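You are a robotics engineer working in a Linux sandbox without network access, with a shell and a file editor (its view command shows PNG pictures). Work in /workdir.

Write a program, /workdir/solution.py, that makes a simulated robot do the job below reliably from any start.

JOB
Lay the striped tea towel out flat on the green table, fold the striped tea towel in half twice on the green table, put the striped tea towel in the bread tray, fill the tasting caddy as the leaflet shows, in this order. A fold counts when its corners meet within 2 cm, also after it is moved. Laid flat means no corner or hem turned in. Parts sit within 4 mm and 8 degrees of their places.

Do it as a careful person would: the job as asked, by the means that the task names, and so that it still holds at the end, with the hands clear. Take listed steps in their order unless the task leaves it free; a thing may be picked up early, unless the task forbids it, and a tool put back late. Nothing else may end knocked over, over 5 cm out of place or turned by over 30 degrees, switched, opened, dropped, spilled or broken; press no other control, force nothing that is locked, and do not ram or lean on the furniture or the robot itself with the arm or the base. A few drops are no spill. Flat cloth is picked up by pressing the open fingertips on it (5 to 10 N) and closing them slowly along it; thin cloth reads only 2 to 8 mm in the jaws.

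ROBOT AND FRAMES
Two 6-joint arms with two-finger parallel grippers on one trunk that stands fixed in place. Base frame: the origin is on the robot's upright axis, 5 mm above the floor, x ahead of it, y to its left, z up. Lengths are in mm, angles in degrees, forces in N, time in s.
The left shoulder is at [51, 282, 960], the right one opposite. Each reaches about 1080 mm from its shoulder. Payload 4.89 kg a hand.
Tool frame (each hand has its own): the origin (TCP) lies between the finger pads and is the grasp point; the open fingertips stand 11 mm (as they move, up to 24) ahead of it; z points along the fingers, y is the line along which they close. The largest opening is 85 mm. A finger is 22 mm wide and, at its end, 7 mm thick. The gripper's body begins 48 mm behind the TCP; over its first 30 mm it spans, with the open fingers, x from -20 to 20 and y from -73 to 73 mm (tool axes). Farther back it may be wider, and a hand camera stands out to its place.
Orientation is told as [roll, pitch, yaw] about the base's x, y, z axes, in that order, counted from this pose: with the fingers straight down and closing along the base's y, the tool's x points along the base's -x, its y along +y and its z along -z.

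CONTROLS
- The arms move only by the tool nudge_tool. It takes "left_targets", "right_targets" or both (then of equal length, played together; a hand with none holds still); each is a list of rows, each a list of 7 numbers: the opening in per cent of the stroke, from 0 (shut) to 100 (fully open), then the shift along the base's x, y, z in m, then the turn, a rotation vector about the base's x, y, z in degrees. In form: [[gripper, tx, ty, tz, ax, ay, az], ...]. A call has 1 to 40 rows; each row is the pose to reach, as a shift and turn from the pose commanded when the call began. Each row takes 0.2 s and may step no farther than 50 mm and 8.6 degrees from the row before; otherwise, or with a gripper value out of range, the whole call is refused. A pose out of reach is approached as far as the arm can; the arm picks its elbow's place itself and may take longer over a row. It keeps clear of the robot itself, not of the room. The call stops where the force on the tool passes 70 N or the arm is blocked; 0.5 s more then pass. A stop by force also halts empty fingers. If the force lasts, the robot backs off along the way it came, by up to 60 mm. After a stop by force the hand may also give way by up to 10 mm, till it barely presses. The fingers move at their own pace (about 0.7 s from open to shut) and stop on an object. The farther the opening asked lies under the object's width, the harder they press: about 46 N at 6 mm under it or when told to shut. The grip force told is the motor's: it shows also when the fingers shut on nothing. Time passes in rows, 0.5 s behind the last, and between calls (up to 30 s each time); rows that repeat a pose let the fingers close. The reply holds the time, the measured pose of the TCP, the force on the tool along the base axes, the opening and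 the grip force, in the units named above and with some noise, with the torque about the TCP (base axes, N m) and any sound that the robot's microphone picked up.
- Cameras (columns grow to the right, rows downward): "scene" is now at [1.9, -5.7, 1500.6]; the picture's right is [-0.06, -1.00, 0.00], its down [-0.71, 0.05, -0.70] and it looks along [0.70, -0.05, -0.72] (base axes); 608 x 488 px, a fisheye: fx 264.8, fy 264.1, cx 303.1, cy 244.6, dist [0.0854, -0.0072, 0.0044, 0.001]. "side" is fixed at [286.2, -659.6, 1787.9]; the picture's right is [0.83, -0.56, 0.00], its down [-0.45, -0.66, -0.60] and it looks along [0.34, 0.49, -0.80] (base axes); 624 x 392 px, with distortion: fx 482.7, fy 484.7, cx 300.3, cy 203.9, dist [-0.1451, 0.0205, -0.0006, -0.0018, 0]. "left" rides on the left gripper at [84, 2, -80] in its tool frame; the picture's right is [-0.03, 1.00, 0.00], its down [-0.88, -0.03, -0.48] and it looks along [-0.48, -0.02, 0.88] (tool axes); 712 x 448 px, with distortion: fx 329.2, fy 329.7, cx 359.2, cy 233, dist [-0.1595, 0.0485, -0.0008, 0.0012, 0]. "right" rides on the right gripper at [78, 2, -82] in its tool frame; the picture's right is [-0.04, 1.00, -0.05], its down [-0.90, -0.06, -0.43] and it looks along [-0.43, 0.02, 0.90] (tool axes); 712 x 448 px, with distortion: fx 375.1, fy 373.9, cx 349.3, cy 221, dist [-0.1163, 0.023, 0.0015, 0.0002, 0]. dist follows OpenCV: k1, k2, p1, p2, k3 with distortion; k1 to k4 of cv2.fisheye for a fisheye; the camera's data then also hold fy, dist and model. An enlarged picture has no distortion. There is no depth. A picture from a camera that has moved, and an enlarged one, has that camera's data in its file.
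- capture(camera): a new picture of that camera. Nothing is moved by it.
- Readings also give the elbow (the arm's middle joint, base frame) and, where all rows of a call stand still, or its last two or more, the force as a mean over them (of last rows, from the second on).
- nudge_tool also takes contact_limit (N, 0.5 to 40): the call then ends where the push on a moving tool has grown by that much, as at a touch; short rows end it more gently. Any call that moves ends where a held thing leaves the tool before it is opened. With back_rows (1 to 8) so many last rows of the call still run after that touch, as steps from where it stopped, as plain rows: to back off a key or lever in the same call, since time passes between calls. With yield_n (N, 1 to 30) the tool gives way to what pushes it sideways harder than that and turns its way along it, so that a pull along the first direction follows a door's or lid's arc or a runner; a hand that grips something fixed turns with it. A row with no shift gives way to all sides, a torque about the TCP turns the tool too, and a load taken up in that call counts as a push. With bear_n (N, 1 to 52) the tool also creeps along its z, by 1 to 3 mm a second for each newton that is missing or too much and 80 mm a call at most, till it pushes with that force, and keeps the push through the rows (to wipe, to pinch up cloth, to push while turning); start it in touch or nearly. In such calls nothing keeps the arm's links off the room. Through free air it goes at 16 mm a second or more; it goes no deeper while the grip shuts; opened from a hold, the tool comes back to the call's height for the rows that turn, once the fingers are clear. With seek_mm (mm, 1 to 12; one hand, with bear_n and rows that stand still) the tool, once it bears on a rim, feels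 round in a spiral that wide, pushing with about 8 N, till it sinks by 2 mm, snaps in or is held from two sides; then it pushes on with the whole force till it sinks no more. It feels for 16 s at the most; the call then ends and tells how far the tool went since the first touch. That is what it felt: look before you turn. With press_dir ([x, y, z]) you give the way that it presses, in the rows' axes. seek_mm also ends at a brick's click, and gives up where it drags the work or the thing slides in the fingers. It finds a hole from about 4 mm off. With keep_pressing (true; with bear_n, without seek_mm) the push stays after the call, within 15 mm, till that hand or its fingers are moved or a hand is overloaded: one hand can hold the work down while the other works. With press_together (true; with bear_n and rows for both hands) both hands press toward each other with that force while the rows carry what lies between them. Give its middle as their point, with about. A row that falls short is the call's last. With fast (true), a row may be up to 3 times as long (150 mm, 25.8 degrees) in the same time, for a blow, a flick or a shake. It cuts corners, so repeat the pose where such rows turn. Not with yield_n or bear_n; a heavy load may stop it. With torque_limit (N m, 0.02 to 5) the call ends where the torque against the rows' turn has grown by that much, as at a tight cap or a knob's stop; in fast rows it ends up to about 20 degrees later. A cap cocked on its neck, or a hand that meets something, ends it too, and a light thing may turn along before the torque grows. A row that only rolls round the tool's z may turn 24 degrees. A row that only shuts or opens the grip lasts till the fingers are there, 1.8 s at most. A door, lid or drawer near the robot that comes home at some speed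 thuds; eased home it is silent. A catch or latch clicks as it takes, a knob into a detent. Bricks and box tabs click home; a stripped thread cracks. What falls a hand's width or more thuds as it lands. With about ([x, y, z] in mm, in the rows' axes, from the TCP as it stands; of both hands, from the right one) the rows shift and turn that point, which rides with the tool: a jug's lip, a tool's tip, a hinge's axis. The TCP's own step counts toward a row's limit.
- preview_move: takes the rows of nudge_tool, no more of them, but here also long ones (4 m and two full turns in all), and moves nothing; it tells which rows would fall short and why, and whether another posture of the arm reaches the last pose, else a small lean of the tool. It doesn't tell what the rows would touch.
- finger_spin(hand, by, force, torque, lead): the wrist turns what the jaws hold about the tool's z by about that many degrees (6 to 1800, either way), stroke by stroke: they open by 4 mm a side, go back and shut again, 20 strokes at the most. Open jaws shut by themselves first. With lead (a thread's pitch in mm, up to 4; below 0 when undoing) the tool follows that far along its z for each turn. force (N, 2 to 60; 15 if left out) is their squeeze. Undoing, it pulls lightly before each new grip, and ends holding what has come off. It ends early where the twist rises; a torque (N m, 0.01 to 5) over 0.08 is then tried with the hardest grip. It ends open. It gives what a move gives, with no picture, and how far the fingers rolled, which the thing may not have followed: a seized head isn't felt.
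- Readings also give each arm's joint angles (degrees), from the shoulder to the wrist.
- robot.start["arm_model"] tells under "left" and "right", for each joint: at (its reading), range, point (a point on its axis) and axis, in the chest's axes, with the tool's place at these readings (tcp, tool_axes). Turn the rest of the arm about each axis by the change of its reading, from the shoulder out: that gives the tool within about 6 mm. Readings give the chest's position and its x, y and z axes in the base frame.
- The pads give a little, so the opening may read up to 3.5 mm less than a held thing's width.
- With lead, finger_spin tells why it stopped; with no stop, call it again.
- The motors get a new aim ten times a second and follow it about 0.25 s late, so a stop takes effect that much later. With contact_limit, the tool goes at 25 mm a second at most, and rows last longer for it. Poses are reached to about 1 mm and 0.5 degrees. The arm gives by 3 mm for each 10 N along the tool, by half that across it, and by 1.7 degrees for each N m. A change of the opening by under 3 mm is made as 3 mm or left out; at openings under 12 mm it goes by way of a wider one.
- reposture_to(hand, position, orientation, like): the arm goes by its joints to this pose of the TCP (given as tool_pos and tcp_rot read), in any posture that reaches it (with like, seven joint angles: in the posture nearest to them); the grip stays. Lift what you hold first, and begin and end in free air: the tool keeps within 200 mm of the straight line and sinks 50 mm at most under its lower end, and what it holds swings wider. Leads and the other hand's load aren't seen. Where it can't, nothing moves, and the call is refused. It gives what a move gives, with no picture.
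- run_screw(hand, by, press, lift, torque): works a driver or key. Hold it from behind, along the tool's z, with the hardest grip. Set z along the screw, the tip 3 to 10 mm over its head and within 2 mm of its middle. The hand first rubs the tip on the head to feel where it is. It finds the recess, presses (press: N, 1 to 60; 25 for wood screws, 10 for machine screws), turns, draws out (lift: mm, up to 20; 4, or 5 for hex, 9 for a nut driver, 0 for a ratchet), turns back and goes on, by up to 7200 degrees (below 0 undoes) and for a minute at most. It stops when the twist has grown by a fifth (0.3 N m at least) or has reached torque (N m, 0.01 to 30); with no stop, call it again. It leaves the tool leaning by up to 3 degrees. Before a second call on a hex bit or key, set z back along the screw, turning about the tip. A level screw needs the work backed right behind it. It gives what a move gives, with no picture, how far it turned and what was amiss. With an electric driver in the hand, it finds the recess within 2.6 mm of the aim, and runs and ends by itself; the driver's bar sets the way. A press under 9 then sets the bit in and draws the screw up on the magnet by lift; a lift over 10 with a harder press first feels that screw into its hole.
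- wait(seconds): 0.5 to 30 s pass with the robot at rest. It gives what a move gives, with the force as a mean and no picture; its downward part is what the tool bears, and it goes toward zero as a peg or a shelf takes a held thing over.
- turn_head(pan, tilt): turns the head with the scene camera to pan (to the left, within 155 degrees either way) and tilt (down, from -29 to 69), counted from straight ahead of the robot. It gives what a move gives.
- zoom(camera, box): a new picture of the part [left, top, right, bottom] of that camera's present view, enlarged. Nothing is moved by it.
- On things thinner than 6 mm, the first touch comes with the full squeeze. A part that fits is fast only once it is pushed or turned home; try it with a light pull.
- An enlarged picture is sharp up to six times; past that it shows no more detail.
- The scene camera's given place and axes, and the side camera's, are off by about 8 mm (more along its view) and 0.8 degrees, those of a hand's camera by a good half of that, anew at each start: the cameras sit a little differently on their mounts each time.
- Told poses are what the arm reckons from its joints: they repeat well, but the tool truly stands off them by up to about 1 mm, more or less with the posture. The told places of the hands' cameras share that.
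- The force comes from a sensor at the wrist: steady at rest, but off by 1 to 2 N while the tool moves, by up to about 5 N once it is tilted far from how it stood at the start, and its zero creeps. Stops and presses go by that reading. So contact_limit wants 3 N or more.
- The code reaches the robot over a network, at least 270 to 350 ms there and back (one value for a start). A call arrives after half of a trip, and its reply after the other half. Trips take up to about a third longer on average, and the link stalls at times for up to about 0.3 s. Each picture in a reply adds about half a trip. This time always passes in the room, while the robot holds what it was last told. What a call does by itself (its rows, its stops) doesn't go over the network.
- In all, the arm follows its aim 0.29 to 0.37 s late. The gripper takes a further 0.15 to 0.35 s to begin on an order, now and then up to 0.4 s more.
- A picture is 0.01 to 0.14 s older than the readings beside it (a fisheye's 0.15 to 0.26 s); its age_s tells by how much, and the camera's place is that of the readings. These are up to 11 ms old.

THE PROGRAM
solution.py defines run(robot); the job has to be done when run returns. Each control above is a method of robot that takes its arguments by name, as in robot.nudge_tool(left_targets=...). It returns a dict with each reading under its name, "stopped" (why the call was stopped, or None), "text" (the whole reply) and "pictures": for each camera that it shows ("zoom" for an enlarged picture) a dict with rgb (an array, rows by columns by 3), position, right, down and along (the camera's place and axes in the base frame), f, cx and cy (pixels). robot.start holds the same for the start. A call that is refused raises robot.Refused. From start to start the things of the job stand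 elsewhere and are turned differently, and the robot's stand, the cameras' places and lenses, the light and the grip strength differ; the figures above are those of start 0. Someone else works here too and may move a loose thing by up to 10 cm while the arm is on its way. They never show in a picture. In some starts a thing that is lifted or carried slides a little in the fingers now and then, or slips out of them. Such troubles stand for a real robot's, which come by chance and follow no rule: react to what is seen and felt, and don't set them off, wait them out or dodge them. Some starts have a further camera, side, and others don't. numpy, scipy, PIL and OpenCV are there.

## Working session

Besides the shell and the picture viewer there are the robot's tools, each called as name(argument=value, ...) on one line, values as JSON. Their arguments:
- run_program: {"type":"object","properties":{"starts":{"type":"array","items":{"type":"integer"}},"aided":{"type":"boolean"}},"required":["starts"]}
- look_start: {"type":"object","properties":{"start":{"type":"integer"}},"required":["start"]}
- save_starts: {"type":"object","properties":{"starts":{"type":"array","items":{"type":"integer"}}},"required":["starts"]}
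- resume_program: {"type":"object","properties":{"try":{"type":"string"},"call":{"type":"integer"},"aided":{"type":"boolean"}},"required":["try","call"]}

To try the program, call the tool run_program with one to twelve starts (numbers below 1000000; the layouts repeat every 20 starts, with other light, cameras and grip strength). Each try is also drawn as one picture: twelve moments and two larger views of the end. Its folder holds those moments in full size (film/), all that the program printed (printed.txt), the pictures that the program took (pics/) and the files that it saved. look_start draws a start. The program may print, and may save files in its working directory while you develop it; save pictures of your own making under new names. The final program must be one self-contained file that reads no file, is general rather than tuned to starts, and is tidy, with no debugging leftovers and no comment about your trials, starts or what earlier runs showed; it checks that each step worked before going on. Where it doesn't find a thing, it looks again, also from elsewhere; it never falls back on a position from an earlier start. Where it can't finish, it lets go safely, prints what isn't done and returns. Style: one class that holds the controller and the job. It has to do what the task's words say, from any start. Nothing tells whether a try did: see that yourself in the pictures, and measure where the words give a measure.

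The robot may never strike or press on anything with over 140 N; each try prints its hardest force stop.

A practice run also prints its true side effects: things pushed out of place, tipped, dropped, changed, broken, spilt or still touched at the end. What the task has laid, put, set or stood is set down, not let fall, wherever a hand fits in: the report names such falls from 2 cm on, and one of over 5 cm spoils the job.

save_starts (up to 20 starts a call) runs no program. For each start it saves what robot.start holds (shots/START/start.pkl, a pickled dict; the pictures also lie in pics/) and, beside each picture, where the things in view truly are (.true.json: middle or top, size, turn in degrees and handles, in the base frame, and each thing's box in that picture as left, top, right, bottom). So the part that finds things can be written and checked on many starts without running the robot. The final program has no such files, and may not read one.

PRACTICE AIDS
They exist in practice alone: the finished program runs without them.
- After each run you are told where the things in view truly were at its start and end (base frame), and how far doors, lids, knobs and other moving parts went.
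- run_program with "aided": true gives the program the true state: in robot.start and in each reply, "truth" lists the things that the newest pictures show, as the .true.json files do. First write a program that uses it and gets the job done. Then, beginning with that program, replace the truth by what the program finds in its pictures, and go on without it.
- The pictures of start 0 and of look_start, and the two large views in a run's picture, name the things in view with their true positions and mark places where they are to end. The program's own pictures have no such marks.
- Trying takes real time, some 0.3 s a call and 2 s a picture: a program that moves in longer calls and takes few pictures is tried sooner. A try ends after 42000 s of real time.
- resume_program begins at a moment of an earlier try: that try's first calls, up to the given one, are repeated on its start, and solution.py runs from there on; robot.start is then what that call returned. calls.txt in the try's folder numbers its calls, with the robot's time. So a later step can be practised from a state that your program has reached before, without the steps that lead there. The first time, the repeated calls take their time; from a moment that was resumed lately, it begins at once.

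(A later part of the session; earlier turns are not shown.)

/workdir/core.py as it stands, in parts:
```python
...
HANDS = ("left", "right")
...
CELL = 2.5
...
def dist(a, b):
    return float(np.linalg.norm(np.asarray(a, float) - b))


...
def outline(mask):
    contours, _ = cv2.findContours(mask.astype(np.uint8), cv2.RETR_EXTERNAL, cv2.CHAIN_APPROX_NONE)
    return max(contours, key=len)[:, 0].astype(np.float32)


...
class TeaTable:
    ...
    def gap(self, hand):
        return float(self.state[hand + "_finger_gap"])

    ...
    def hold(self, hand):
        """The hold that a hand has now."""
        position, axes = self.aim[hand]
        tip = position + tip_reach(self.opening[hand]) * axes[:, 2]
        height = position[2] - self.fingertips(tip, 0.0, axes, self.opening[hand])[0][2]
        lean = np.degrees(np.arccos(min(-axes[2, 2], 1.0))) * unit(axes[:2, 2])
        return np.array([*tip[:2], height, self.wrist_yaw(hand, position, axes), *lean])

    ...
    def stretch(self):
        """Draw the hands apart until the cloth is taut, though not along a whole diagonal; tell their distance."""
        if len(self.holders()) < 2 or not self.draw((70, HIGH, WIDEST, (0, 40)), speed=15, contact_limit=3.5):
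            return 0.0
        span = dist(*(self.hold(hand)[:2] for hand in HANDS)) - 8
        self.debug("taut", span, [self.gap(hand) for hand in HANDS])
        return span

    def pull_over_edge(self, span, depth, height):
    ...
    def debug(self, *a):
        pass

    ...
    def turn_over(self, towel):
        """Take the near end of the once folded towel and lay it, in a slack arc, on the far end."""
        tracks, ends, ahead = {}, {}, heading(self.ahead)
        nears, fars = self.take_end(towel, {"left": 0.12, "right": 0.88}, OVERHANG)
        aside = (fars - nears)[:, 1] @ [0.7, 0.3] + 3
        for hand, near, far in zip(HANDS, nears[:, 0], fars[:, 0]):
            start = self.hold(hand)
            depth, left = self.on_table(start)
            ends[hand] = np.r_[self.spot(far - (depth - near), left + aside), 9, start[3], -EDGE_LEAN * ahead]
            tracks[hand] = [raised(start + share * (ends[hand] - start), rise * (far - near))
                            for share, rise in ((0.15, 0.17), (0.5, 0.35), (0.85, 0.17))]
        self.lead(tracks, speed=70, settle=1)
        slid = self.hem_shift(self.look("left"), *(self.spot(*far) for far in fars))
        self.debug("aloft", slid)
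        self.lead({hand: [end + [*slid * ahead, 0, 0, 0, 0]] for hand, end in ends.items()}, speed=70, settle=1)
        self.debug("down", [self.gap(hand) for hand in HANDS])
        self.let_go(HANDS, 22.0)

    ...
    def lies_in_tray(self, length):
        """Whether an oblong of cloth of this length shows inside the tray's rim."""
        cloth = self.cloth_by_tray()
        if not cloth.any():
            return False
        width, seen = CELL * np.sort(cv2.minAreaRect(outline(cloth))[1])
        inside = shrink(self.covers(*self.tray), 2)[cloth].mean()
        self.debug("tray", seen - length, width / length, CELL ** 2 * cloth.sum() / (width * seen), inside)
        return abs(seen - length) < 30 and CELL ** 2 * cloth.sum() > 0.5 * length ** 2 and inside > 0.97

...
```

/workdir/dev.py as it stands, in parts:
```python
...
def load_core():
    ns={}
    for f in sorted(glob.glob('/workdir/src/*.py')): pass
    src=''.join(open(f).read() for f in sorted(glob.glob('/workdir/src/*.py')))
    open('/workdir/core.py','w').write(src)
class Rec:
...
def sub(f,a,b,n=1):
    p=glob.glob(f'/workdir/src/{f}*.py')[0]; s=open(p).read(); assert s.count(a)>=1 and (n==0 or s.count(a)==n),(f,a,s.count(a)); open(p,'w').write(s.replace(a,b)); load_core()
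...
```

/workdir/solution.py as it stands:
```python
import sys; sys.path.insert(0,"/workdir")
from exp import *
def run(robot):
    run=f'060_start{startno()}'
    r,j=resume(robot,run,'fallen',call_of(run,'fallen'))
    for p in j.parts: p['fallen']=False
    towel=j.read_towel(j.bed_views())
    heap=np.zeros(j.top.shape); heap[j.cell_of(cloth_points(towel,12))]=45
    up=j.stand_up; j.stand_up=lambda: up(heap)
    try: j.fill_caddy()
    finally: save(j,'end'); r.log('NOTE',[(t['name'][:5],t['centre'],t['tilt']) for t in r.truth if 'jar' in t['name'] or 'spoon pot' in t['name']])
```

```bash
cd /workdir && sed -n '/def lay_out/,$p' src/r_towel.py; cat t37.py; python3 t37.py 059_start79:see31
```

```text
    def lay_out(self, left, right):
        """Take the near hem by its faces, turn the towel over and draw it on over the table's edge.

        The edge scrapes open the corners that are turned under.
        """
        along, width = unit(left - right), dist(left, right)
        self.rub({hand: [corner - 65 * across(along) - SIDE[hand] * 45 * along,
                         self.spot(65 - OVERHANG + 2, self.bed + SIDE[hand] * (width / 2 - 45))]
                  for hand, corner in zip(HANDS, (left, right))})
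        self.debug("over")
        span = max(width - 80, 190)
        up, down = ([(depth, height, span, (lean, 0)) for depth, height, lean in stages] for stages in (
            [(60, 70, 45), (130, 290, 25), (70, HIGH, 0)],
            [(-70, HIGH - 30, 0), (-50, 90, 0), (40, 45, -16), (290, 35, -35), (300, 8, -35)]))
        if not self.take_overhang({hand: self.bed + SIDE[hand] * span / 2 for hand in HANDS}):
            self.let_go(HANDS)
        elif self.draw(*up, speed=130, settle=3) and self.debug("hang") is None and self.draw(*down, speed=130, settle=1):
            self.let_go(HANDS, 22.0)
        self.put_down()

    def haul_in(self, towel):
        """Draw the towel by its far end onto the table if it hangs over the edge; tell how it lies then."""
        depth, left = self.on_table(cloth_points(towel)).T
        far = np.percentile(depth, 99)
        shift = min(min(self.bed_depth - 6, TOWEL_LENGTH + 20) - far, 140)
        row = left[abs(depth - far + 70) < 10]
        if depth.min() > 3 or shift < 12 or len(row) < 20 * 170:
            return towel
        self.rub({hand: [self.spot(far - 70 + way, row.mean() + SIDE[hand] * 72) for way in (0, shift)] for hand in HANDS})
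        return self.see_towel()

    def near_hem(self, towel):
        """The left and the right corner of a short hem that lies open toward the robot, or None."""
        depth = self.on_table(grid(towel["low"], towel["low"] + 659.5))[..., 0]
        end = towel["mask"] & (depth < depth[towel["mask"]].min(initial=999) + 150)
        if end.sum() < 20000:
            return None
        left, right = self.corners_of({**towel, "mask": blobs(end)[0]})[:2]
        along, inward = unit(right - left), across(unit(right - left))
        outside, inside = (along_line(towel, "mask", left + way * inward, right + way * inward)[1].mean()
                           for way in (-14, 14))
        red = along_line(towel, "red", left + 30 * inward - 8 * along, right + 30 * inward + 8 * along)[1]
        stripes = ndimage.label(ndimage.uniform_filter1d(red, 5) > 0.3)[1]
        self.debug("hem?", dist(left, right), inward @ heading(self.ahead), outside, inside, stripes)
        is_open = (0.8 < dist(left, right) / TOWEL_WIDTH < 1.15 and inward @ heading(self.ahead) > 0.8
                   and outside < 0.08 and inside > 0.75 and 5 <= stripes <= 7)
        return (left, right) if is_open else None

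    def tip_slide(self, hand, tip, overhang):
        """The slide that brings a tip over the table's edge, and where along that; None if the hand has no room."""
        spot = tip["point"] + (overhang + 19) * heading(tip["inward"])
        spin = np.clip(wrap(self.ahead - tip["inward"]), -50, 50)
        left = np.clip(self.on_table(spot)[1], self.bed - 110, self.bed + 110)
        goal = self.spot(-overhang, left) + (overhang + 19) * heading(tip["inward"] + spin)
        other, room = self.balls(OTHER[hand], *self.aim[OTHER[hand]], 0.0), self.room_map(self.relief(self.parts))
        for lean in (0, 8, 16, 24, 32):
            start = np.array([*spot, 0, self.ahead - SIDE[hand] * 90 - spin, *lean * heading(self.outward(hand, spot))])
            poses = [self.waypoint(start + [0, 0, up, turned, 0, 0], 24.0) for up in (2, 130) for turned in (0, spin)]
            if (self.slack(hand, *poses[0][:2]) > 8 and self.clearance(room, self.balls(hand, *poses[0])) > 2
                    and (not self.holders() or min(ball_gap(self.balls(hand, *pose), other) for pose in poses) > 12)):
                return (start, goal, spin, 24.0), left
        return None

    def take_tip(self, choices):
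        """Grip, at the table's edge, the first tip of some (hand, tip) that its hand can get at; tell that hand.

        The hand's camera is put on the side of the short hem, so that the wrist can follow that hem later.
        """
        for hand, tip in choices:
            plan = self.tip_slide(hand, tip, TIP_OVERHANGS[self.misses % len(TIP_OVERHANGS)])
            if plan:
                if not self.holders():
                    self.retire(OTHER[hand])
                facing = np.copysign(90, wrap(tip["inward"] - tip["short"]))
                taken = self.slide(hand, *plan[0]) and self.take_overhang({hand: plan[1]}, facing)
                self.misses = 0 if taken else self.misses + 1
                return hand if taken else None
        return None

    def fetch_corner(self, hand, beside):
        """Let the free hand try for the clearest corner, by choice the one beside the held one.

        Tell whether there is a need for that: there is none where a whole hem lies open.
        """
        held = self.hold(OTHER[hand])[:2]

        def merit(tip):
            if not beside:
                return tip["likeness"] - self.on_table(tip["point"])[0] / 250
            return (tip["likeness"] + 0.2 * unit(held - tip["point"]) @ heading(tip["short"])
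                    - min(abs(dist(held, tip["point"]) - 245), 90) / 600)

        for _ in TIP_OVERHANGS:
            over = self.vantage(hand, self.spot(110, self.bed + SIDE[hand] * 30), self.ahead, 390, 0, 10)
            self.travel({hand: (*over[:2], 24.0)}, settle=2)
            towel = self.read_towel([self.look(hand)])
            if self.near_hem(towel):
                return False
            tips = [tip for tip in sorted(towel["tips"], key=merit, reverse=True)
                    if (held - tip["point"]) @ heading(self.ahead) > 100 and abs(wrap(tip["inward"] - self.ahead)) < 75]
            misses = self.misses
            if not self.holders() or self.take_tip([(hand, tip) for tip in tips]) or self.misses == misses:
                break
        return True

    def put_down(self):
        """Lower whatever cloth is held onto the bed and let it go."""
        holds = {hand: self.hold(hand) for hand in self.holders()}
        if any(hold[2] > 100 or self.on_table(hold)[0] < 0 for hold in holds.values()):
            for hand in set(HANDS) - set(holds):
                self.retire(hand)
            span = min(dist(*(self.hold(hand)[:2] for hand in HANDS)), 200) * (len(holds) - 1)
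            self.draw((80, HIGH, span), (300, 20, span), speed=150)
        elif any(hold[2] > 25 for hold in holds.values()):
            self.lead({hand: [raised(hold, 15 - hold[2])] for hand, hold in holds.items()}, speed=100)
        if holds:
            self.let_go(holds)

    def unfurl(self, towel):
        """Work from any tip to the corners of a short hem, and lay the towel down with the other one in front.

        Hung from one hand, the towel's lowest point is a corner. Spread between two hands, further
        corners hang free. The hand with the fewer layers in it keeps its hold.
        """
        tips = sorted(towel["tips"], key=lambda tip: abs(wrap(tip["inward"] - self.ahead)) / 150 - tip["likeness"])
        keeper = self.take_tip([(HANDS[int(self.on_table(tip["point"])[1] < self.bed)], tip) for tip in tips])
        drawn_on = False
        for _ in range(7):
            if not (keeper and self.has_cloth(keeper) and (drawn_on or self.trail(keeper))
                    and self.fetch_corner(OTHER[keeper], drawn_on) and (drawn_on or len(self.holders()) == 2)):
                break
            drawn_on = len(self.holders()) == 2
            if drawn_on:
                self.lift_abreast(keeper)
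                span = self.stretch()
                wide = span > TOWEL_WIDTH + 15
                depth, height = (300, 60) if wide else (min(self.bed_depth - 35, TOWEL_LENGTH - 10), 15)
                if not span or not self.pull_over_edge(span, depth, height):
                    break
                if self.gap(OTHER[keeper]) < self.gap(keeper) + 0.6:
                    keeper = OTHER[keeper]
                if wide:
                    self.lead({OTHER[keeper]: [self.abreast(OTHER[keeper], 320, 20, 160, (0, 25))]}, speed=100)
                self.let_go([OTHER[keeper]])
        self.put_down()

    def square(self, towel):
        """Centre the spread towel on the bed and tug it along its shorter diagonal until it is smooth and square."""
        for attempt in range(4):
            corners = self.spread_corners(towel)
            off, middle, length = skew(corners), corners.mean(axis=0), side_lengths(corners)[0].max()
            if attempt and abs(off) < 0.8 and self.on_table(corners)[:, 0].max() < self.bed_depth - 3:
                break
            goal = self.spot(min(length / 2 + 20, self.bed_depth - length / 2 - 12), self.bed)
            spin = wrap(self.ahead - bearing(corners[2:].mean(axis=0) - middle) + off / 2)
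            ends = corners[[3, 1] if off < 0 else [0, 2]] - middle
            stretch = min((5 if attempt else 12) + 4 * abs(off), 32)
            self.rub({hand: [middle + end - 70 * unit(end),
                             *(placed(end + (way - 70) * unit(end), goal, spin) for way in (0, stretch / 2))]
                      for hand, end in zip(HANDS, ends)})
            towel = self.see_towel()
        return towel

    def is_spread(self, towel, leeway):
        """Whether the towel lies lengthways, smooth and with all of its size."""
        lengths, widths = side_lengths(self.corners_of(towel))
        bump = cv2.blur(towel["parallax"].astype(np.float32), (15, 95)).max()
        self.debug("spread?", lengths, widths, skew(self.corners_of(towel)), bump, leeway)
        return (min(lengths) > (1 - 0.07 * leeway) * TOWEL_LENGTH and min(widths) > (1 - 0.08 * leeway) * TOWEL_WIDTH
                and abs(sum(lengths) / sum(widths) - TOWEL_SHAPE) < 0.075 * leeway and bump < 0.45 * leeway)

    def corner_fault(self, towel, corner, hem, side):
        """How far a corner is cut off by a flap or curled up, as 1 where that begins to matter."""
        strip = grid((-30, 5), (30, 45)) @ [hem, side] + corner
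        free = (self.top & ~grow(self.relief(self.parts) > 0, 1))[self.cell_of(strip)]
        reach = np.array([np.cumprod((free & ~bare)[:, ::-1], axis=1).sum(axis=1) * covered.all(axis=1)
                          for bare, covered in (self.bare_cells([view], strip, NAP) for view in towel["views"])])
        parallax = np.percentile(np.ptp(reach, axis=0) * (reach.min(axis=0) > 5), 85)
        missing = np.linalg.norm(cloth_points(towel) - corner, axis=1).min()
        angle = min((tip["angle"] for tip in towel["tips"] if dist(tip["point"], corner) < 40), default=180)
        self.debug("corner", missing, angle, parallax)
        return max((missing + 0.4 * (angle - 95)) / 20, parallax / 16.5)

    def open_corners(self, towel, corners):
        """Stroke those of some (corner, hem, side) outward that do not lie flat; tell how the towel lies then."""
        faulty = [corner for corner in corners if self.corner_fault(towel, *corner) > 1]
        for corner in faulty:
            self.sweep(*corner)
        return self.see_towel() if faulty else towel

    def lay_flat(self, folded):
        """Spread the towel on the bed and tell how it lies. Curled corners lie flattest with the curl downward."""
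        turns, vain = 0, 2 * folded
        for _ in range(20):
            towel = self.draw_clear(self.haul_in(self.see_towel()))
            if self.is_spread(towel, 1.6):
                squared = self.square(towel)
                towel = self.open_corners(squared, with_hems(self.corners_of(squared)))
                if towel is not squared:
                    towel = self.square(towel)
                leeway, vain = 1 + 0.1 * max(turns - 2, 0), 0
                faults = [self.corner_fault(towel, *corner) for corner in with_hems(self.corners_of(towel))]
                if self.is_spread(towel, leeway) and max(faults) < leeway:
                    return towel
                turns += 1
            elif self.near_hem(towel):
                left, right = self.near_hem(towel)
                corners = np.array([left, right, right + across(right - left), left + across(right - left)])
                towel = self.open_corners(towel, with_hems(corners)[:2])
            hem = self.near_hem(towel)
            if hem and vain < 2:
                self.lay_out(*hem)
                vain += 1
            else:
                self.unfurl(towel)
                vain = 0
        raise Trouble("the towel does not lie flat")

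    def debug(self, *a):
        pass

    def draw_clear(self, towel):
        """Slide the spread towel to the bed's middle if it touches the caddy or a part; tell how it lies then."""
        points = cloth_points(towel)
        things = grow((self.relief(self.parts, tray=False) > 0) & (self.leaflet == 0), 3)
        if not things[self.cell_of(points)].any() or not self.near_hem(towel):
            return towel
        depth, left = self.on_table(points.mean(axis=0))
        self.slide_towel(self.spot(depth, left + 70), self.ahead, self.spot(depth, max(self.bed, left + 20) + 70), 0)
        return self.see_towel()
from dj import *
ims=[]

for run,s in (a.split(":") for a in sys.argv[1:]):
    j=offline(J); restore(j,run,s,False)
    t,C=pickle.load(open(f'runs/{run}/{s}.pkl','rb'))
    P=placed(grid((-40,j.bed-190),(450,j.bed+200),1.0),j.edge,j.ahead)
    for v in t["views"][:int(os.environ.get("N",2))]:
        im=sample(v,at(P,j.floor+3))[0].copy()
        for k,c in enumerate(C):
            q=(j.on_table(c)-[-40,j.bed-190]).astype(int); cv2.circle(im,tuple(q),2,(0,0,255),-1)
        ims.append(label(im,run[4:]+s))
sheet('v/a.png',ims,4)
```

View /workdir/v/a.png

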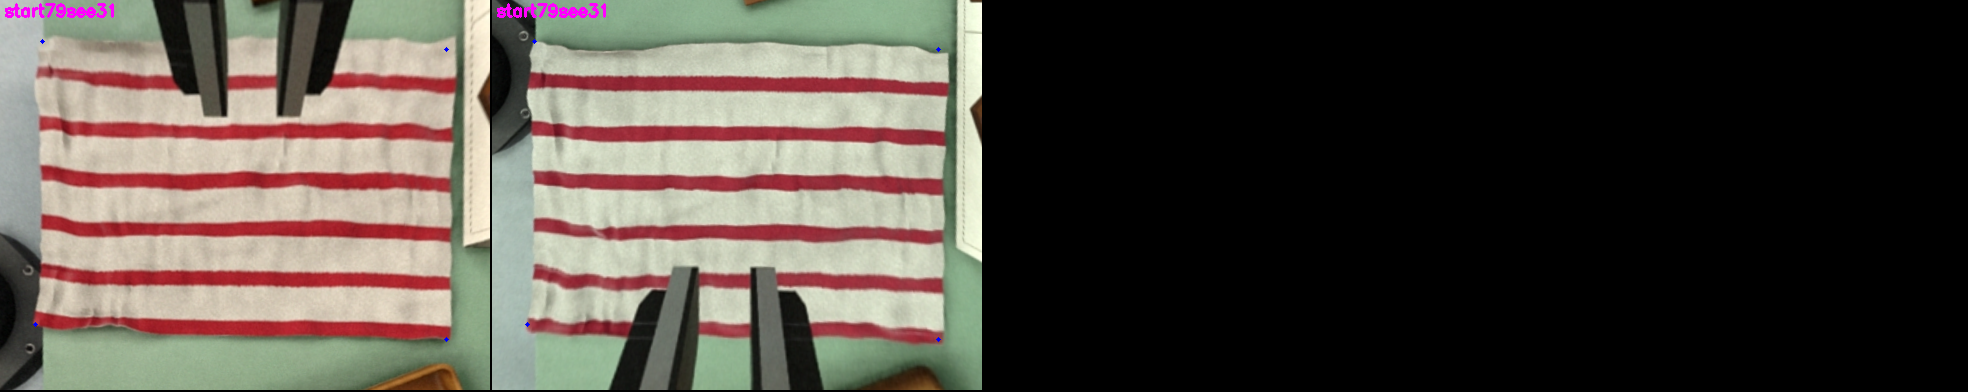

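```bash
cd /workdir && cat > t45.py <<'E'
import sys,glob,numpy as np
for d in sorted(sum((glob.glob('runs/'+a+'*') for a in sys.argv[1:]),[])):
    cs=[];tc=None;res=None
    for l in open(d+'/log.txt'):
        if l.startswith('TC top') and 'None' not in l: tc=np.array(eval(l[7:].split(']]')[0]+']]'))
        if l.startswith('DBG corner'): cs.append(eval(l[11:])); ctc=tc
        if l.startswith('>> halve'):
            m=ctc.mean(0); o=sorted(ctc.tolist(),key=lambda p:(np.degrees(np.arctan2(p[1]-m[1],p[0]-m[0]))-90)%360)
            res=([round(c[2]) for c in cs[-4:]],[p[2] for p in o])
        if l.startswith('DBG folded'): z=sorted(tc[:,2].tolist())
    if res: print(d[5:],'parallax',res[0],'z',res[1],'final z',z)
E
python3 t45.py 058 059
```

```text
058_start61 parallax [0, 0, 0, 15] z [8, 2, 2, 18] final z [3, 10, 16, 16]
058_start62 parallax [6, 0, 5, 3] z [5, 2, 14, 2] final z [5, 7, 9, 19]
058_start63 parallax [10, 3, 10, 9] z [2, 1, 2, 4] final z [1, 4, 5, 8]
058_start64 parallax [0, 10, 7, 0] z [10, 12, 4, 0] final z [6, 13, 14, 26]
058_start65 parallax [2, 4, 5, 4] z [14, 1, 1, 1] final z [5, 7, 9, 9]
058_start66 parallax [0, 0, 0, 4] z [5, 1, 1, 2] final z [1, 4, 8, 9]
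058_start67 parallax [0, 6, 5, 6] z [13, -3, 1, 1] final z [1, 9, 12, 16]
058_start68 parallax [15, 0, 7, 7] z [22, 1, 4, 2] final z [5, 7, 10, 11]
058_start70 parallax [0, 8, 5, 5] z [1, 2, 8, 1] final z [1, 3, 7, 14]
059_start71 parallax [4, 5, 0, 0] z [-2, -19, 1, 1] final z [1, 3, 6, 6]
059_start72 parallax [8, 13, 11, 0] z [4, 1, 14, 1] final z [4, 6, 14, 19]
059_start73 parallax [1, 4, 3, 8] z [3, 1, 1, 11] final z [1, 4, 6, 8]
059_start74 parallax [7, 6, 1, 2] z [1, 1, 5, 1] final z [1, 2, 12, 16]
059_start75 parallax [6, 6, 4, 5] z [1, 2, 1, 1] final z [1, 2, 10, 13]
059_start76 parallax [2, 0, 5, 6] z [0, 0, 0, 0] final z [1, 2, 7, 8]
059_start77 parallax [3, 6, 4, 0] z [-5, -14, 6, 1] final z [1, 3, 10, 11]
059_start78 parallax [4, 0, 3, 5] z [1, 1, 16, 1] final z [1, 2, 8, 13]
059_start79 parallax [3, 8, 12, 5] z [3, 5, 20, 1] final z [3, 5, 7, 25]
059_start80 parallax [4, 0, 3, 4] z [4, 1, 2, 1] final z [1, 5, 6, 9]
059_start87 parallax [6, 9, 0, 4] z [1, -14, 10, 1] final z [1, 4, 15, 18]
059_start89 parallax [15, 0, 8, 11] z [12, 1, 7, 20] final z [1, 4, 6, 13]
```

```bash
cd /workdir && cat src/b_calib.py src/d_towel.py src/q_cloth.py src/z_run.py
```

```text
def meet(origin_a, rays_a, origin_b, rays_b):
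    """Where pairs of rays pass closest, and by how much they miss each other."""
    normal = np.cross(rays_a, rays_b)
    size = np.maximum(np.linalg.norm(normal, axis=-1, keepdims=True), 1e-6)
    between = origin_b - origin_a
    miss = np.sum(between * normal / size, axis=-1, keepdims=True)
    along = np.sum(np.cross(between, rays_b) * normal, axis=-1, keepdims=True) / size ** 2
    return origin_a + along * rays_a + miss * normal / size / 2, miss[..., 0]


def on_plane(view, pixels, height):
    directions = rays(view, pixels)
    return (view["origin"] + directions * (height - view["origin"][2]) / directions[:, 2:])[:, :2]


def landmarks(view, height):
    """Pixels and descriptors of marks in a picture, taken from above so that all views of them agree."""
    middle = on_plane(view, view["centre"], height)[0]
    low, step = middle - 380, 0.7
    image, seen = sample(view, at(grid(low, middle + 380, step), height))
    grey = cv2.cvtColor(image, cv2.COLOR_RGB2GRAY)
    sift = cv2.SIFT_create(2500, contrastThreshold=0.008)
    keys = {key.pt: key for key in sift.detect(grey, cv2.erode(seen.astype(np.uint8), np.ones((15, 15))))}
    keys, descriptors = sift.compute(grey, [cv2.KeyPoint(*k.pt, k.size, 0, k.response, k.octave) for k in keys.values()])
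    return project(view, at(low + step * np.array([key.pt for key in keys]), height)), descriptors


def calibrate(shots, height):
    """Mount errors that make the rays to common marks meet, and those marks; shots are (camera, picture)."""
    cameras = sorted({camera for camera, _ in shots})
    views = [make_view(picture) for _, picture in shots]
    marks = [landmarks(view, height) for view in views]
    pairs = []
    for a, b in itertools.combinations(range(len(shots)), 2):
        found = [(m.queryIdx, m.trainIdx) for m, n in cv2.BFMatcher().knnMatch(marks[a][1], marks[b][1], k=2)
                 if m.distance < 0.75 * n.distance]
        if len(found) >= 5:
            ray_a, ray_b = (rays(views[i], marks[i][0][np.array(found)[:, k]]) for k, i in enumerate((a, b)))
            points, miss = meet(views[a]["origin"], ray_a, views[b]["origin"], ray_b)
            good = (abs(miss) < 25) & (abs(points[:, 2] - height) < 150)
            pairs.append((a, ray_a[good] @ views[a]["axes"].T, b, ray_b[good] @ views[b]["axes"].T))

    def crossings(errors):
        moved = [make_view(picture, errors.reshape(-1, 6)[cameras.index(camera)]) for camera, picture in shots]
        met = [meet(moved[a]["origin"], ray_a @ moved[a]["axes"], moved[b]["origin"], ray_b @ moved[b]["axes"])
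               for a, ray_a, b, ray_b in pairs]
        return np.concatenate([m[0] for m in met]), np.concatenate([m[1] for m in met])

    spread = np.tile([5.0, 5.0, 7.0, 0.6, 0.6, 0.6], len(cameras))
    errors = np.zeros(len(spread))
    for scale in (5.0, 1.0, 0.4):
        errors = optimize.least_squares(lambda e: np.r_[crossings(e)[1], 0.4 * e / spread], errors,
                                        loss="cauchy", f_scale=scale, x_scale=spread).x
    points, miss = crossings(errors)
    return dict(zip(cameras, errors.reshape(-1, 6))), points[abs(miss) < 0.7]


# ---------------------------------------------------------------- the towel in pictures

TOWEL_LENGTH, TOWEL_WIDTH = 415.0, 285.0
TOWEL_SHAPE = 1.405  # length by width of its outline, at any size
STRIPE_PITCH, STRIPE_WIDTH = 47.5, 13.0
NAP = 5.0         # height of the cloth's face over the table
PINCH = 40.0      # opening from which the fingers gather cloth
HIGH = 450.0      # height at which the towel hangs free from two hands
WIDEST = 405.0    # span that leaves a diagonal just slack
OVERHANG = 26.0   # how far a hem is slid over the table's edge to be gripped
TIP_OVERHANGS = (35.0, 45.0, 65.0, 85.0)  # the same for a corner, at first and after each miss
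EDGE_LEAN = 48.0  # lean of the hand that grips it there
PACKET_GRIP = 0.35  # the folded towel is carried off its middle, or its loose corners would flop over
PRESS = {"bear_n": 10, "press_dir": [0, 0, -1]}


def tips(mask):
    """The convex points of an outline in a 1 mm map, as (point, bearing into the cloth, angle)."""
    line = ndimage.gaussian_filter1d(outline(mask), 1.5, axis=0, mode="wrap")
    back, on = (np.roll(line, shift, axis=0) - line for shift in (20, -20))
    first, second = (np.degrees(np.arctan2(v[:, 1], v[:, 0])) for v in (back, on))
    angle = (second - first) % 360
    peaks = np.flatnonzero((angle == ndimage.minimum_filter1d(angle, 25, mode="wrap")) & (angle < 168))
    return [(line[k], first[k] + angle[k] / 2, angle[k]) for k in peaks]


def match_corner(cloth, red, point, inward):
    """How well a tip looks like a true corner, with stripes along one hem, and the bearing of its short hem."""
    along, over = np.meshgrid(np.arange(-10.0, 38, 4), np.arange(-11.0, 58, 2))
    inside = (along > 0) & (over > 0)
    nearness = np.exp(-np.hypot(along, over) / 45)
    apexes = point + grid((-4, -4), (5, 5), 2).reshape(-1, 2)
    matches = []
    for red_hem, side, swing in itertools.product((True, False), (1, -1), range(-24, 25, 6)):
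        stripe = inside & ((over if red_hem else -over) % STRIPE_PITCH < STRIPE_WIDTH)
        long, short = inward + swing - side * 45, inward + swing + side * 45
        spots = apexes[:, None] + (along[..., None] * heading(long) + over[..., None] * heading(short)).reshape(-1, 2)
        has_cloth, has_red = (cv2.remap(image, spots.astype(np.float32), None, cv2.INTER_LINEAR) for image in (cloth, red))
        likeness = 1.0
        for region, seen in ((along < 0, 1 - has_cloth), (over < 0, 1 - has_cloth), (stripe, has_red),
                             (inside & ~stripe, has_cloth * (1 - has_red))):
            weights = (region * nearness).ravel()
            likeness = likeness * (seen @ weights) / weights.sum()
        matches.append((float(likeness.max()), short))
    return max(matches)


def quadrangle(mask):
    """The corners of the four straight lines that an outline follows best."""
    line = outline(mask)
    corners = cv2.boxPoints(cv2.minAreaRect(line)).astype(float)
    for _ in range(2):
        sides = []
        for a, b in zip(corners, np.roll(corners, -1, axis=0)):
            along, off = placed(line - a, 0.0, -bearing(b - a)).T
            near = line[(abs(along / dist(a, b) - 0.5) < 0.45) & (abs(off) < 40)]
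            sides.append(cv2.fitLine(near if len(near) > 5 else np.float32([a, b]), cv2.DIST_L1, 0, 0.01, 0.001)[:, 0])
        normals = [np.array([across(side[:2]) for side in pair]) for pair in zip(np.roll(sides, 1, axis=0), sides)]
        corners = np.array([np.linalg.lstsq(n, [n[0] @ a[2:], n[1] @ b[2:]], rcond=None)[0]
                            for n, a, b in zip(normals, np.roll(sides, 1, axis=0), sides)], float)
    return np.clip(corners, 0, len(mask))


def hem_point(towel, inside, direction):
    """Where a straight way from a point inside leaves the cloth."""
    line, cloth = along_line(towel, "mask", inside, inside + 300 * direction)
    return line[np.argmax(cloth < 0.5)]


def skew(corners):
    """By how much a quadrangle is out of square; below 0 where the diagonal from corner 1 to 3 is the shorter."""
    a, b, c, d = corners
    return wrap(bearing(c + d - a - b) + 90 - bearing(a + d - b - c), 180)


def read_tips(mask, red, low):
    """The tips of the towel's outline, each with the bearings of the cloth behind it and of its short hem."""
    cloth, found = np.argwhere(mask)[:, ::-1], []
    for point, inward, angle in tips(mask):
        likeness, short = match_corner(mask.astype(np.float32), red, point, inward)
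        behind = cloth[np.linalg.norm(cloth - point, axis=1) < 55].mean(axis=0)
        found.append({"point": low + point, "inward": bearing(behind - point), "angle": angle,
                      "likeness": likeness, "short": short})
    return found


def stripe_hull(mask, red, depth):
    """The cloth before the table's edge, which is told from the floor by its stripes only."""
    stripes = ndimage.binary_propagation(red & mask & (depth < 30), mask=red & (depth < 30))
    hull = np.zeros(mask.shape, np.uint8)
    if (stripes & (depth < 0)).any():
        cv2.fillConvexPoly(hull, cv2.convexHull(np.int32(np.argwhere(stripes)[:, ::-1])), 1)
    return (hull > 0) & (depth < 5)


def cloth_points(towel, margin=0):
    """The points of the table that the towel covers, so far inside its outline."""
    return towel["low"] + np.argwhere(shrink(towel["mask"], margin))[:, ::-1]


def along_line(towel, layer, start, end):
    """The points of a line, and what one of the towel's maps holds there."""
    line = np.linspace(start, end, int(dist(start, end)) + 2)
    return line, cv2.remap(towel[layer].astype(np.float32), np.float32([line - towel["low"]]), None, cv2.INTER_LINEAR)[0]


def side_lengths(corners):
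    """The lengths of a quadrangle's left and right side, and of its near and far side."""
    a, b, c, d = corners
    return np.array([[dist(a, d), dist(b, c)], [dist(a, b), dist(d, c)]])


def with_hems(corners):
    """A quadrangle's corners, each with the directions of its short and its long hem."""
    return [(corner, unit(corners[k ^ 1] - corner), unit(corners[3 - k] - corner)) for k, corner in enumerate(corners)]

    # ------------------------------------------------------------ handling cloth
    # A "hold" is the fingertips' x, y and height over the table, the yaw, and the lean as a plane vector.

    def waypoint(self, hold, opening):
        return self.fingertips(hold[:2], hold[2], attitude(hold[3], np.hypot(*hold[4:]), bearing(hold[4:])), opening)

    def hold(self, hand):
        """The hold that a hand has now."""
        position, axes = self.aim[hand]
        tip = position + tip_reach(self.opening[hand]) * axes[:, 2]
        height = position[2] - self.fingertips(tip, 0.0, axes, self.opening[hand])[0][2]
        lean = np.degrees(np.arccos(min(-axes[2, 2], 1.0))) * unit(axes[:2, 2])
        return np.array([*tip[:2], height, self.wrist_yaw(hand, position, axes), *lean])

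    def ease(self, holds, before, ground):
        """Lean the hands, near to what the holds wish, so that they reach and keep off each other and the things."""
        def leant(leans):
            return {hand: np.r_[holds[hand][:4], lean] for hand, lean in zip(holds, leans.reshape(-1, 2))}

        def faults(leans):
            poses = {hand: (*self.aim[hand], self.opening[hand]) for hand in HANDS}
            poses.update({hand: self.waypoint(hold, self.opening[hand]) for hand, hold in leant(leans).items()})
            balls = {hand: self.balls(hand, *poses[hand]) for hand in HANDS}
            short = [22 - ball_gap(*balls.values())]
            for hand in holds:
                bulk = balls[hand][balls[hand][:, 3] > 20]
                short += [2 * (14 - self.slack(hand, *poses[hand][:2])),
                          10 - (bulk[:, 2] - bulk[:, 3] - self.floor - ground[self.cell_of(bulk)]).min()]
            return np.r_[np.maximum(short, 0), 0.15 * (leans - wish), 0.15 * (leans - start)]

        wish, start = (np.concatenate([source[hand][4:] for hand in holds]) for source in (holds, before))
        return leant(optimize.least_squares(faults, start + 0.1, xtol=1e-3, ftol=1e-3, max_nfev=25).x)

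    def lead(self, tracks, **options):
        """Lead the fingertips through equally many holds, over what is in their way; tell whether they got there."""
        ground = cv2.dilate(self.relief(self.parts), disc(30 / CELL))
        ground[self.on_table(self.cells)[..., 0] < -45] = -500
        lowest = 1.25 * cv2.dilate(self.relief(self.parts), disc(18 / CELL))
        last = eased = {hand: self.hold(hand) for hand in tracks}
        paths = {hand: [] for hand in tracks}
        for holds in zip(*tracks.values()):
            change = {hand: np.asarray(hold) - last[hand] for hand, hold in zip(tracks, holds)}
            count = 1 + int(max(max(np.linalg.norm(c[:3]) / 80, abs(c[3]) / 15) for c in change.values()))
            for left in range(count, 0, -1):
                clear = {}
                for hand in tracks:
                    step = change[hand] / count
                    last = {**last, hand: last[hand] + step}
                    near = last[hand][:2] + np.linspace(-1, left > 1, 17)[:, None] * step[:2]
                    clear[hand] = np.r_[last[hand][:2], max(last[hand][2], *lowest[self.cell_of(near)]), last[hand][3:]]
                eased = self.ease(clear, eased, ground)
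                for hand in tracks:
                    paths[hand].append(self.waypoint(eased[hand], self.opening[hand]))
        return self.move(paths, **options) and self.arrived({hand: path[-1] for hand, path in paths.items()})

    def pinch_choices(self, hand, place, yaw, strict, room):
        """The holds in which a hand can pinch at a place, as (cost, hold, balls), the best first."""
        choices = []
        for spin, lean in itertools.product(range(-180, 180, 15), (0, 12, -12, 22, -22, 30, -30, -38)):
            pose = self.fingertips(place, 2.0, attitude(yaw + spin, lean, yaw + spin), PINCH)
            turned = self.wrist_yaw(hand, *pose[:2])
            if self.slack(hand, pose[0] + 50 * UP, pose[1]) > 8 and abs(turned - self.straight(hand, *pose[:2])) < 155:
                balls = self.balls(hand, *pose)
                free = self.clearance(room, balls)
                if free > 2:
                    cost = strict * abs(wrap(spin, 180)) + 0.05 * abs(spin) + 0.7 * abs(lean) + 3 * max(12 - free, 0)
                    choices.append((cost, np.array([*place, 0.0, turned, *lean * heading(turned)]), balls))
        return sorted(choices, key=lambda choice: choice[0])

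    def plan_pinch(self, spots, hands=HANDS, strict=0.3):
        """Hands and holds, in the order of one or two (place, yaw) spots, for pinching there; or None."""
        room, plans = self.room_map(self.relief(self.parts)), []
        for order in itertools.permutations(hands, len(spots)):
            crossed = -sum(SIDE[hand] * self.on_table(place)[1] for hand, (place, _) in zip(order, spots))
            if crossed > 60 and len(spots) > 1:
                continue
            choices = [self.pinch_choices(hand, *spot, strict, room) for hand, spot in zip(order, spots)]
            if len(spots) == 1:
                other = OTHER[order[0]]
                pose = (*self.aim[other], 0.0) if self.has_cloth(other) else self.rest(other)
                choices.append([(0.0, None, self.balls(other, *pose))])
            for pick in sorted(itertools.product(*choices), key=lambda p: p[0][0] + p[1][0]):
                if ball_gap(pick[0][2], pick[1][2]) > 16:
                    plans.append((pick[0][0] + pick[1][0] + 0.2 * crossed,
                                  {hand: choice[1] for hand, choice in zip(order, pick)}))
                    break
        return min(plans, key=lambda plan: plan[0], default=(0, None))[1]

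    def has_cloth(self, hand):
        return self.opening[hand] == 0 and self.gap(hand) > 0.45

    def pinch(self, holds, opening):
        """From above, press the open fingertips on the cloth and close them slowly; tell whether all have hold of it."""
        paths = {hand: [self.waypoint(raised(hold, height), opening) for height in (50, 13)]
                 for hand, hold in holds.items()}
        self.move(paths, speed=120)
        if not self.arrived({hand: path[-1] for hand, path in paths.items()}):
            return False
        openings = [opening] * 7 + [*np.arange(opening, 14, -7.5), 0.0, 0.0]
        self.play({hand: [(*self.aim[hand], width) for width in openings] for hand in holds}, **PRESS)
        return all(self.has_cloth(hand) for hand in holds)

    def let_go(self, hands, opening=PINCH):
        """Open the fingers and draw them out of the cloth."""
        holds = {hand: self.hold(hand) for hand in hands}
        self.move({hand: [self.waypoint(hold, opening)] for hand, hold in holds.items()}, settle=2)
        self.lead({hand: [hold + [*-share * hold[4:], height, 0, 0, 0] for share, height in ((0.8, 14), (1, 90))]
                   for hand, hold in holds.items()}, speed=80)

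    def hover(self, holds):
        """Bring open hands over their holds; a hand with nothing to do rests."""
        goals = {hand: self.rest(hand) for hand in HANDS if not self.has_cloth(hand)}
        for hand, hold in holds.items():
            goals[hand] = self.waypoint(hold + [-10, 35 * SIDE[hand], 125, 0, 0, 0], PINCH)
        self.travel(goals, settle=1)

    def holders(self):
        return [hand for hand in HANDS if self.has_cloth(hand)]

    def take_overhang(self, lefts, facing=None):
        """Grip cloth that stands over the table's near edge by its faces, which leaves no crease."""
        def lower_tip(hand, depth, height, opening):
            axes = attitude(self.ahead + self.facing[hand], EDGE_LEAN, self.ahead)
            upward = axes[:, 1] * np.sign(axes[2, 1])
            tip = at(self.spot(depth, lefts[hand]), self.floor + height)
            return tip + opening / 2 * upward - tip_reach(opening) * axes[:, 2], axes, opening

        def through(*stages, **options):
            return self.move({hand: [lower_tip(hand, *stage) for stage in stages] for hand in lefts}, **options)

        self.facing.update({hand: facing or -SIDE[hand] * 90 for hand in lefts})
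        if not self.travel({hand: lower_tip(hand, -45, 40, 76.0) for hand in lefts}):
            return False
        through((-45, -36, 76.0), (-16, -36, 76.0), speed=120)
        through((-4, -36, 76.0), speed=25, contact_limit=4)
        through((-4, 4, 76.0), speed=60)
        through(*[(-3, 9, opening) for opening in (66.0, 56.0, 46.0, 36.0, 26.0, 16.0, 0.0)], settle=2)
        return all(self.has_cloth(hand) for hand in lefts)

    def carry_line(self, holds, *stages, **options):
        """Lead hands as one through stages of (middle, height, turn from the holds, lean); tell whether all hold on."""
        middle = np.mean([hold[:2] for hold in holds.values()], axis=0)
        self.lead({hand: [np.array([*placed(hold[:2] - middle, place, spin), height, hold[3] + spin, *lean])
                          for place, height, spin, lean in stages] for hand, hold in holds.items()}, **options)
        return len(self.holders()) == len(holds)

    def poise(self, strokes, openings, spin=0.0):
        """Bring the fingertips just over the starts of strokes, leant to reach their ends; tell if they got there."""
        starts, ends = ({hand: np.array([*strokes[hand][k], height, self.hold(hand)[3] + turned, 0, 0]) for hand in HANDS}
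                        for k, height, turned in ((0, 13, -spin / 2), (-1, 50, spin / 2)))
        self.move({hand: [(None, None, openings.get(hand, 0.0))] for hand in HANDS})
        for hand, end in self.ease(ends, ends, np.zeros(self.top.shape)).items():
            starts[hand][4:] = 1.15 * end[4:]
        return self.lead({hand: [raised(hold, 50), hold] for hand, hold in starts.items()}, speed=180)

    def lift_off(self):
        self.move({hand: [(self.aim[hand][0] + 40 * UP, None, None), (self.aim[hand][0] + 60 * UP, None, 14.0)]
                   for hand in HANDS}, speed=120)

    def rub(self, strokes, spin=0.0):
        """Press both hands' shut fingers on the cloth and draw it along strokes of equally many points.

        From the strokes' second point on, the hands turn by spin.
        """
        if self.poise(strokes, {}, spin):
            legs = np.linalg.norm(np.diff(list(strokes.values()), axis=1), axis=-1).max(axis=0)
            rows = {}
            for hand, stroke in strokes.items():
                steps = np.zeros((len(stroke), 6))
                steps[:, :2], steps[1:, 3] = stroke - stroke[0], np.linspace(0, spin, len(legs))
                parts = [np.linspace(*steps[k:k + 2], 3 + int(leg / max(6, legs.sum() / (35 - 3 * len(legs)))))
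                         for k, leg in enumerate(legs)]
                rows[hand] = [self.waypoint(self.hold(hand) + step, 0.0) for step in np.vstack([steps[[0] * 5], *parts])]
            self.play(rows, **PRESS)
        self.lift_off()

    def sweep(self, corner, hem, side):
        """Hold the towel down with one hand, and with the other stroke open a corner that is turned up."""
        hand, holder = HANDS if hem @ heading(self.ahead + 90) < 0 else HANDS[::-1]
        inward = unit(hem + side)
        if self.poise({hand: [corner + 75 * inward], holder: [corner + 190 * hem + 70 * side]}, {holder: 24.0}):
            self.move({holder: [(None, None, None)]}, settle=7, keep_pressing=True, **PRESS)
            self.lead({hand: [np.r_[corner + way * inward, 5, self.hold(hand)[3:]] for way in (75, -10)]}, speed=40)
        self.lift_off()

    def slide(self, hand, start, goal, spin, opening=85.0):
        """Press open fingertips on the towel at a hold, and slide and turn it; a hand that holds it goes along."""
        if not self.travel({hand: self.waypoint(raised(start, 16), opening)}):
            return False
        for _ in range(3):
            self.move({hand: [(None, None, None)]}, settle=6, **PRESS)
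            if self.force(hand)[2] > 6.5:
                break
        shift = goal - start[:2]
        paths = {other: [(self.aim[other][0] + at(shift, 0.0), None, None)] for other in self.holders()}
        end = self.hold(hand) + [*shift, -len(paths), spin, 0, 0]
        self.move({**paths, hand: [self.waypoint(end, opening)]}, speed=50, **({} if paths else PRESS))
        self.move({hand: [(self.aim[hand][0] + 60 * UP, None, None)]}, speed=120)
        return True

    def slide_towel(self, middle, direction, goal, spin):
        """Slide and turn the towel with the left hand's fingertips, set in a line along a direction."""
        outward = self.outward("left", middle)
        yaw = wrap(direction + 90 + spin / 2 - outward, 180) + outward - spin / 2
        self.retire("right")
        self.slide("left", np.array([*middle, 0, yaw, 0, 0]), goal, spin)


def run(robot):
    TeaTable(robot).work()
```

```bash
cd /workdir && cat > e.py <<'E'
from dev import *
sub('s',"@ [0.7, 0.3] + 3","@ [0.7, 0.3] + 5")
sub('s','''        width, seen = CELL * np.sort(cv2.minAreaRect(outline(cloth))[1])
''','''        seen = CELL * max(cv2.minAreaRect(outline(cloth))[1])
''')
sub('s',"seen - length, width / length, CELL ** 2 * cloth.sum() / (width * seen), inside","seen - length, inside")
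sub('r','''        span = dist(*(self.hold(hand)[:2] for hand in HANDS)) - 8
        self.debug("taut", span, [self.gap(hand) for hand in HANDS])
        return span
''','''        self.debug("taut", dist(*(self.hold(hand)[:2] for hand in HANDS)) - 8, [self.gap(hand) for hand in HANDS])
        return dist(*(self.hold(hand)[:2] for hand in HANDS)) - 8
''')
E
python3 e.py; cat > build.py <<'E'
import re,dev
dev.load_core()
s=open('/workdir/core.py').read()
s=s.replace('''    def debug(self, *a):
        pass

''','')
s=re.sub(r'^ *self\.debug\(.*\)\n','',s,flags=re.M)
s=re.sub(r' and self\.debug\("\w+"\) is None','',s)
assert 'debug' not in s
compile(s,'solution','exec'); open('/workdir/solution.py','w').write(s); print(len(s.split('\n')),'lines')
E
python3 build.py; cat lint.py | head -5; sed 's/core.py/solution.py/' lint.py > lint2.py; python3 lint2.py; grep -n "print\|open(" solution.py; cp solution.py final_066.py
```

```text
2167 lines
import ast,builtins,sys,symtable,re
f=sys.argv[1] if len(sys.argv)>1 else 'core.py'
src=open(f).read(); t=ast.parse(src); st=symtable.symtable(src,f,'exec')
g={s.get_name() for s in st.get_symbols() if s.is_assigned() or s.is_imported() or s.is_namespace()}
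used=set()
unused local errors crossings
unused local moved crossings
unused local least blobs
unused local vote find_parts
unused local kind part_masks
unused local others find_pose
unused local scale find_pose
unused local first play
unused local settle move
unused local shift move
unused local position unmasked
unused local axes unmasked
unused local sphere unmasked
unused local side unmasked
unused local low caddies
unused local high caddies
unused local side see_things
unused local depth see_things
unused local yaw see_things
unused local height see_things
unused local kind note_parts
unused local heights room_map
unused local part others
unused local lean genexpr
unused local source genexpr
unused local strict plan_pinch
unused local room plan_pinch
unused local openings pinch
unused local hold pinch
unused local opening let_go
unused local facing take_overhang
unused local stages through
unused local stages carry_line
unused local middle carry_line
unused local openings poise
unused local k genexpr
unused local height genexpr
unused local turned genexpr
unused local middle bed_views
unused local length spread_corners
unused local stages draw
unused local along lay_out
unused local stretch square
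unused local free corner_fault
unused local middle halve
unused local slid turn_over
unused globals {'run'}
missing set() unused {'__init__', 'work'}
long []
2160:            print(f"Stopped, since {trouble}. Not done: {'; '.join(STEPS[self.done:])}.")
```

```bash
cd /workdir && python3 build.py && diff solution.py final_066.py && wc -l solution.py && python3 lint.py solution.py | grep -v "unused local"; python3 -c "import solution"; head -40 solution.py
```

```text
2167 lines
2166 solution.py
unused globals {'run'}
missing set() unused {'work', '__init__'}
long []
"""Lay a tea towel flat, fold it twice, put it in the bread tray and fill the tasting caddy.

Lengths are in mm and angles in degrees, in the base frame, unless a name says otherwise.
"""
import functools
import itertools

import cv2
import numpy as np
from scipy import ndimage, optimize
from scipy.spatial.transform import Rotation

STEPS = ("lay the towel flat", "fold it twice", "put it in the bread tray", "fill the tasting caddy")
HANDS = ("left", "right")
SIDE = {"left": 1.0, "right": -1.0}
OTHER = {"left": "right", "right": "left"}
UP = np.array([0.0, 0.0, 1.0])
FINGERS_DOWN = np.diag([-1.0, 1.0, -1.0])
CELL = 2.5
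LEVELS = np.array([6.0, 26.0, 36.0, 56.0, 90.0, 130.0, 175.0, 240.0, 330.0])


class Trouble(Exception):
    """A step of the job could not be done."""


# ---------------------------------------------------------------- geometry

def unit(v):
    v = np.asarray(v, float)
    return v / max(np.linalg.norm(v), 1e-9)


def dist(a, b):
    return float(np.linalg.norm(np.asarray(a, float) - b))


def heading(angle):
    return np.array([np.cos(np.radians(angle)), np.sin(np.radians(angle))])
```

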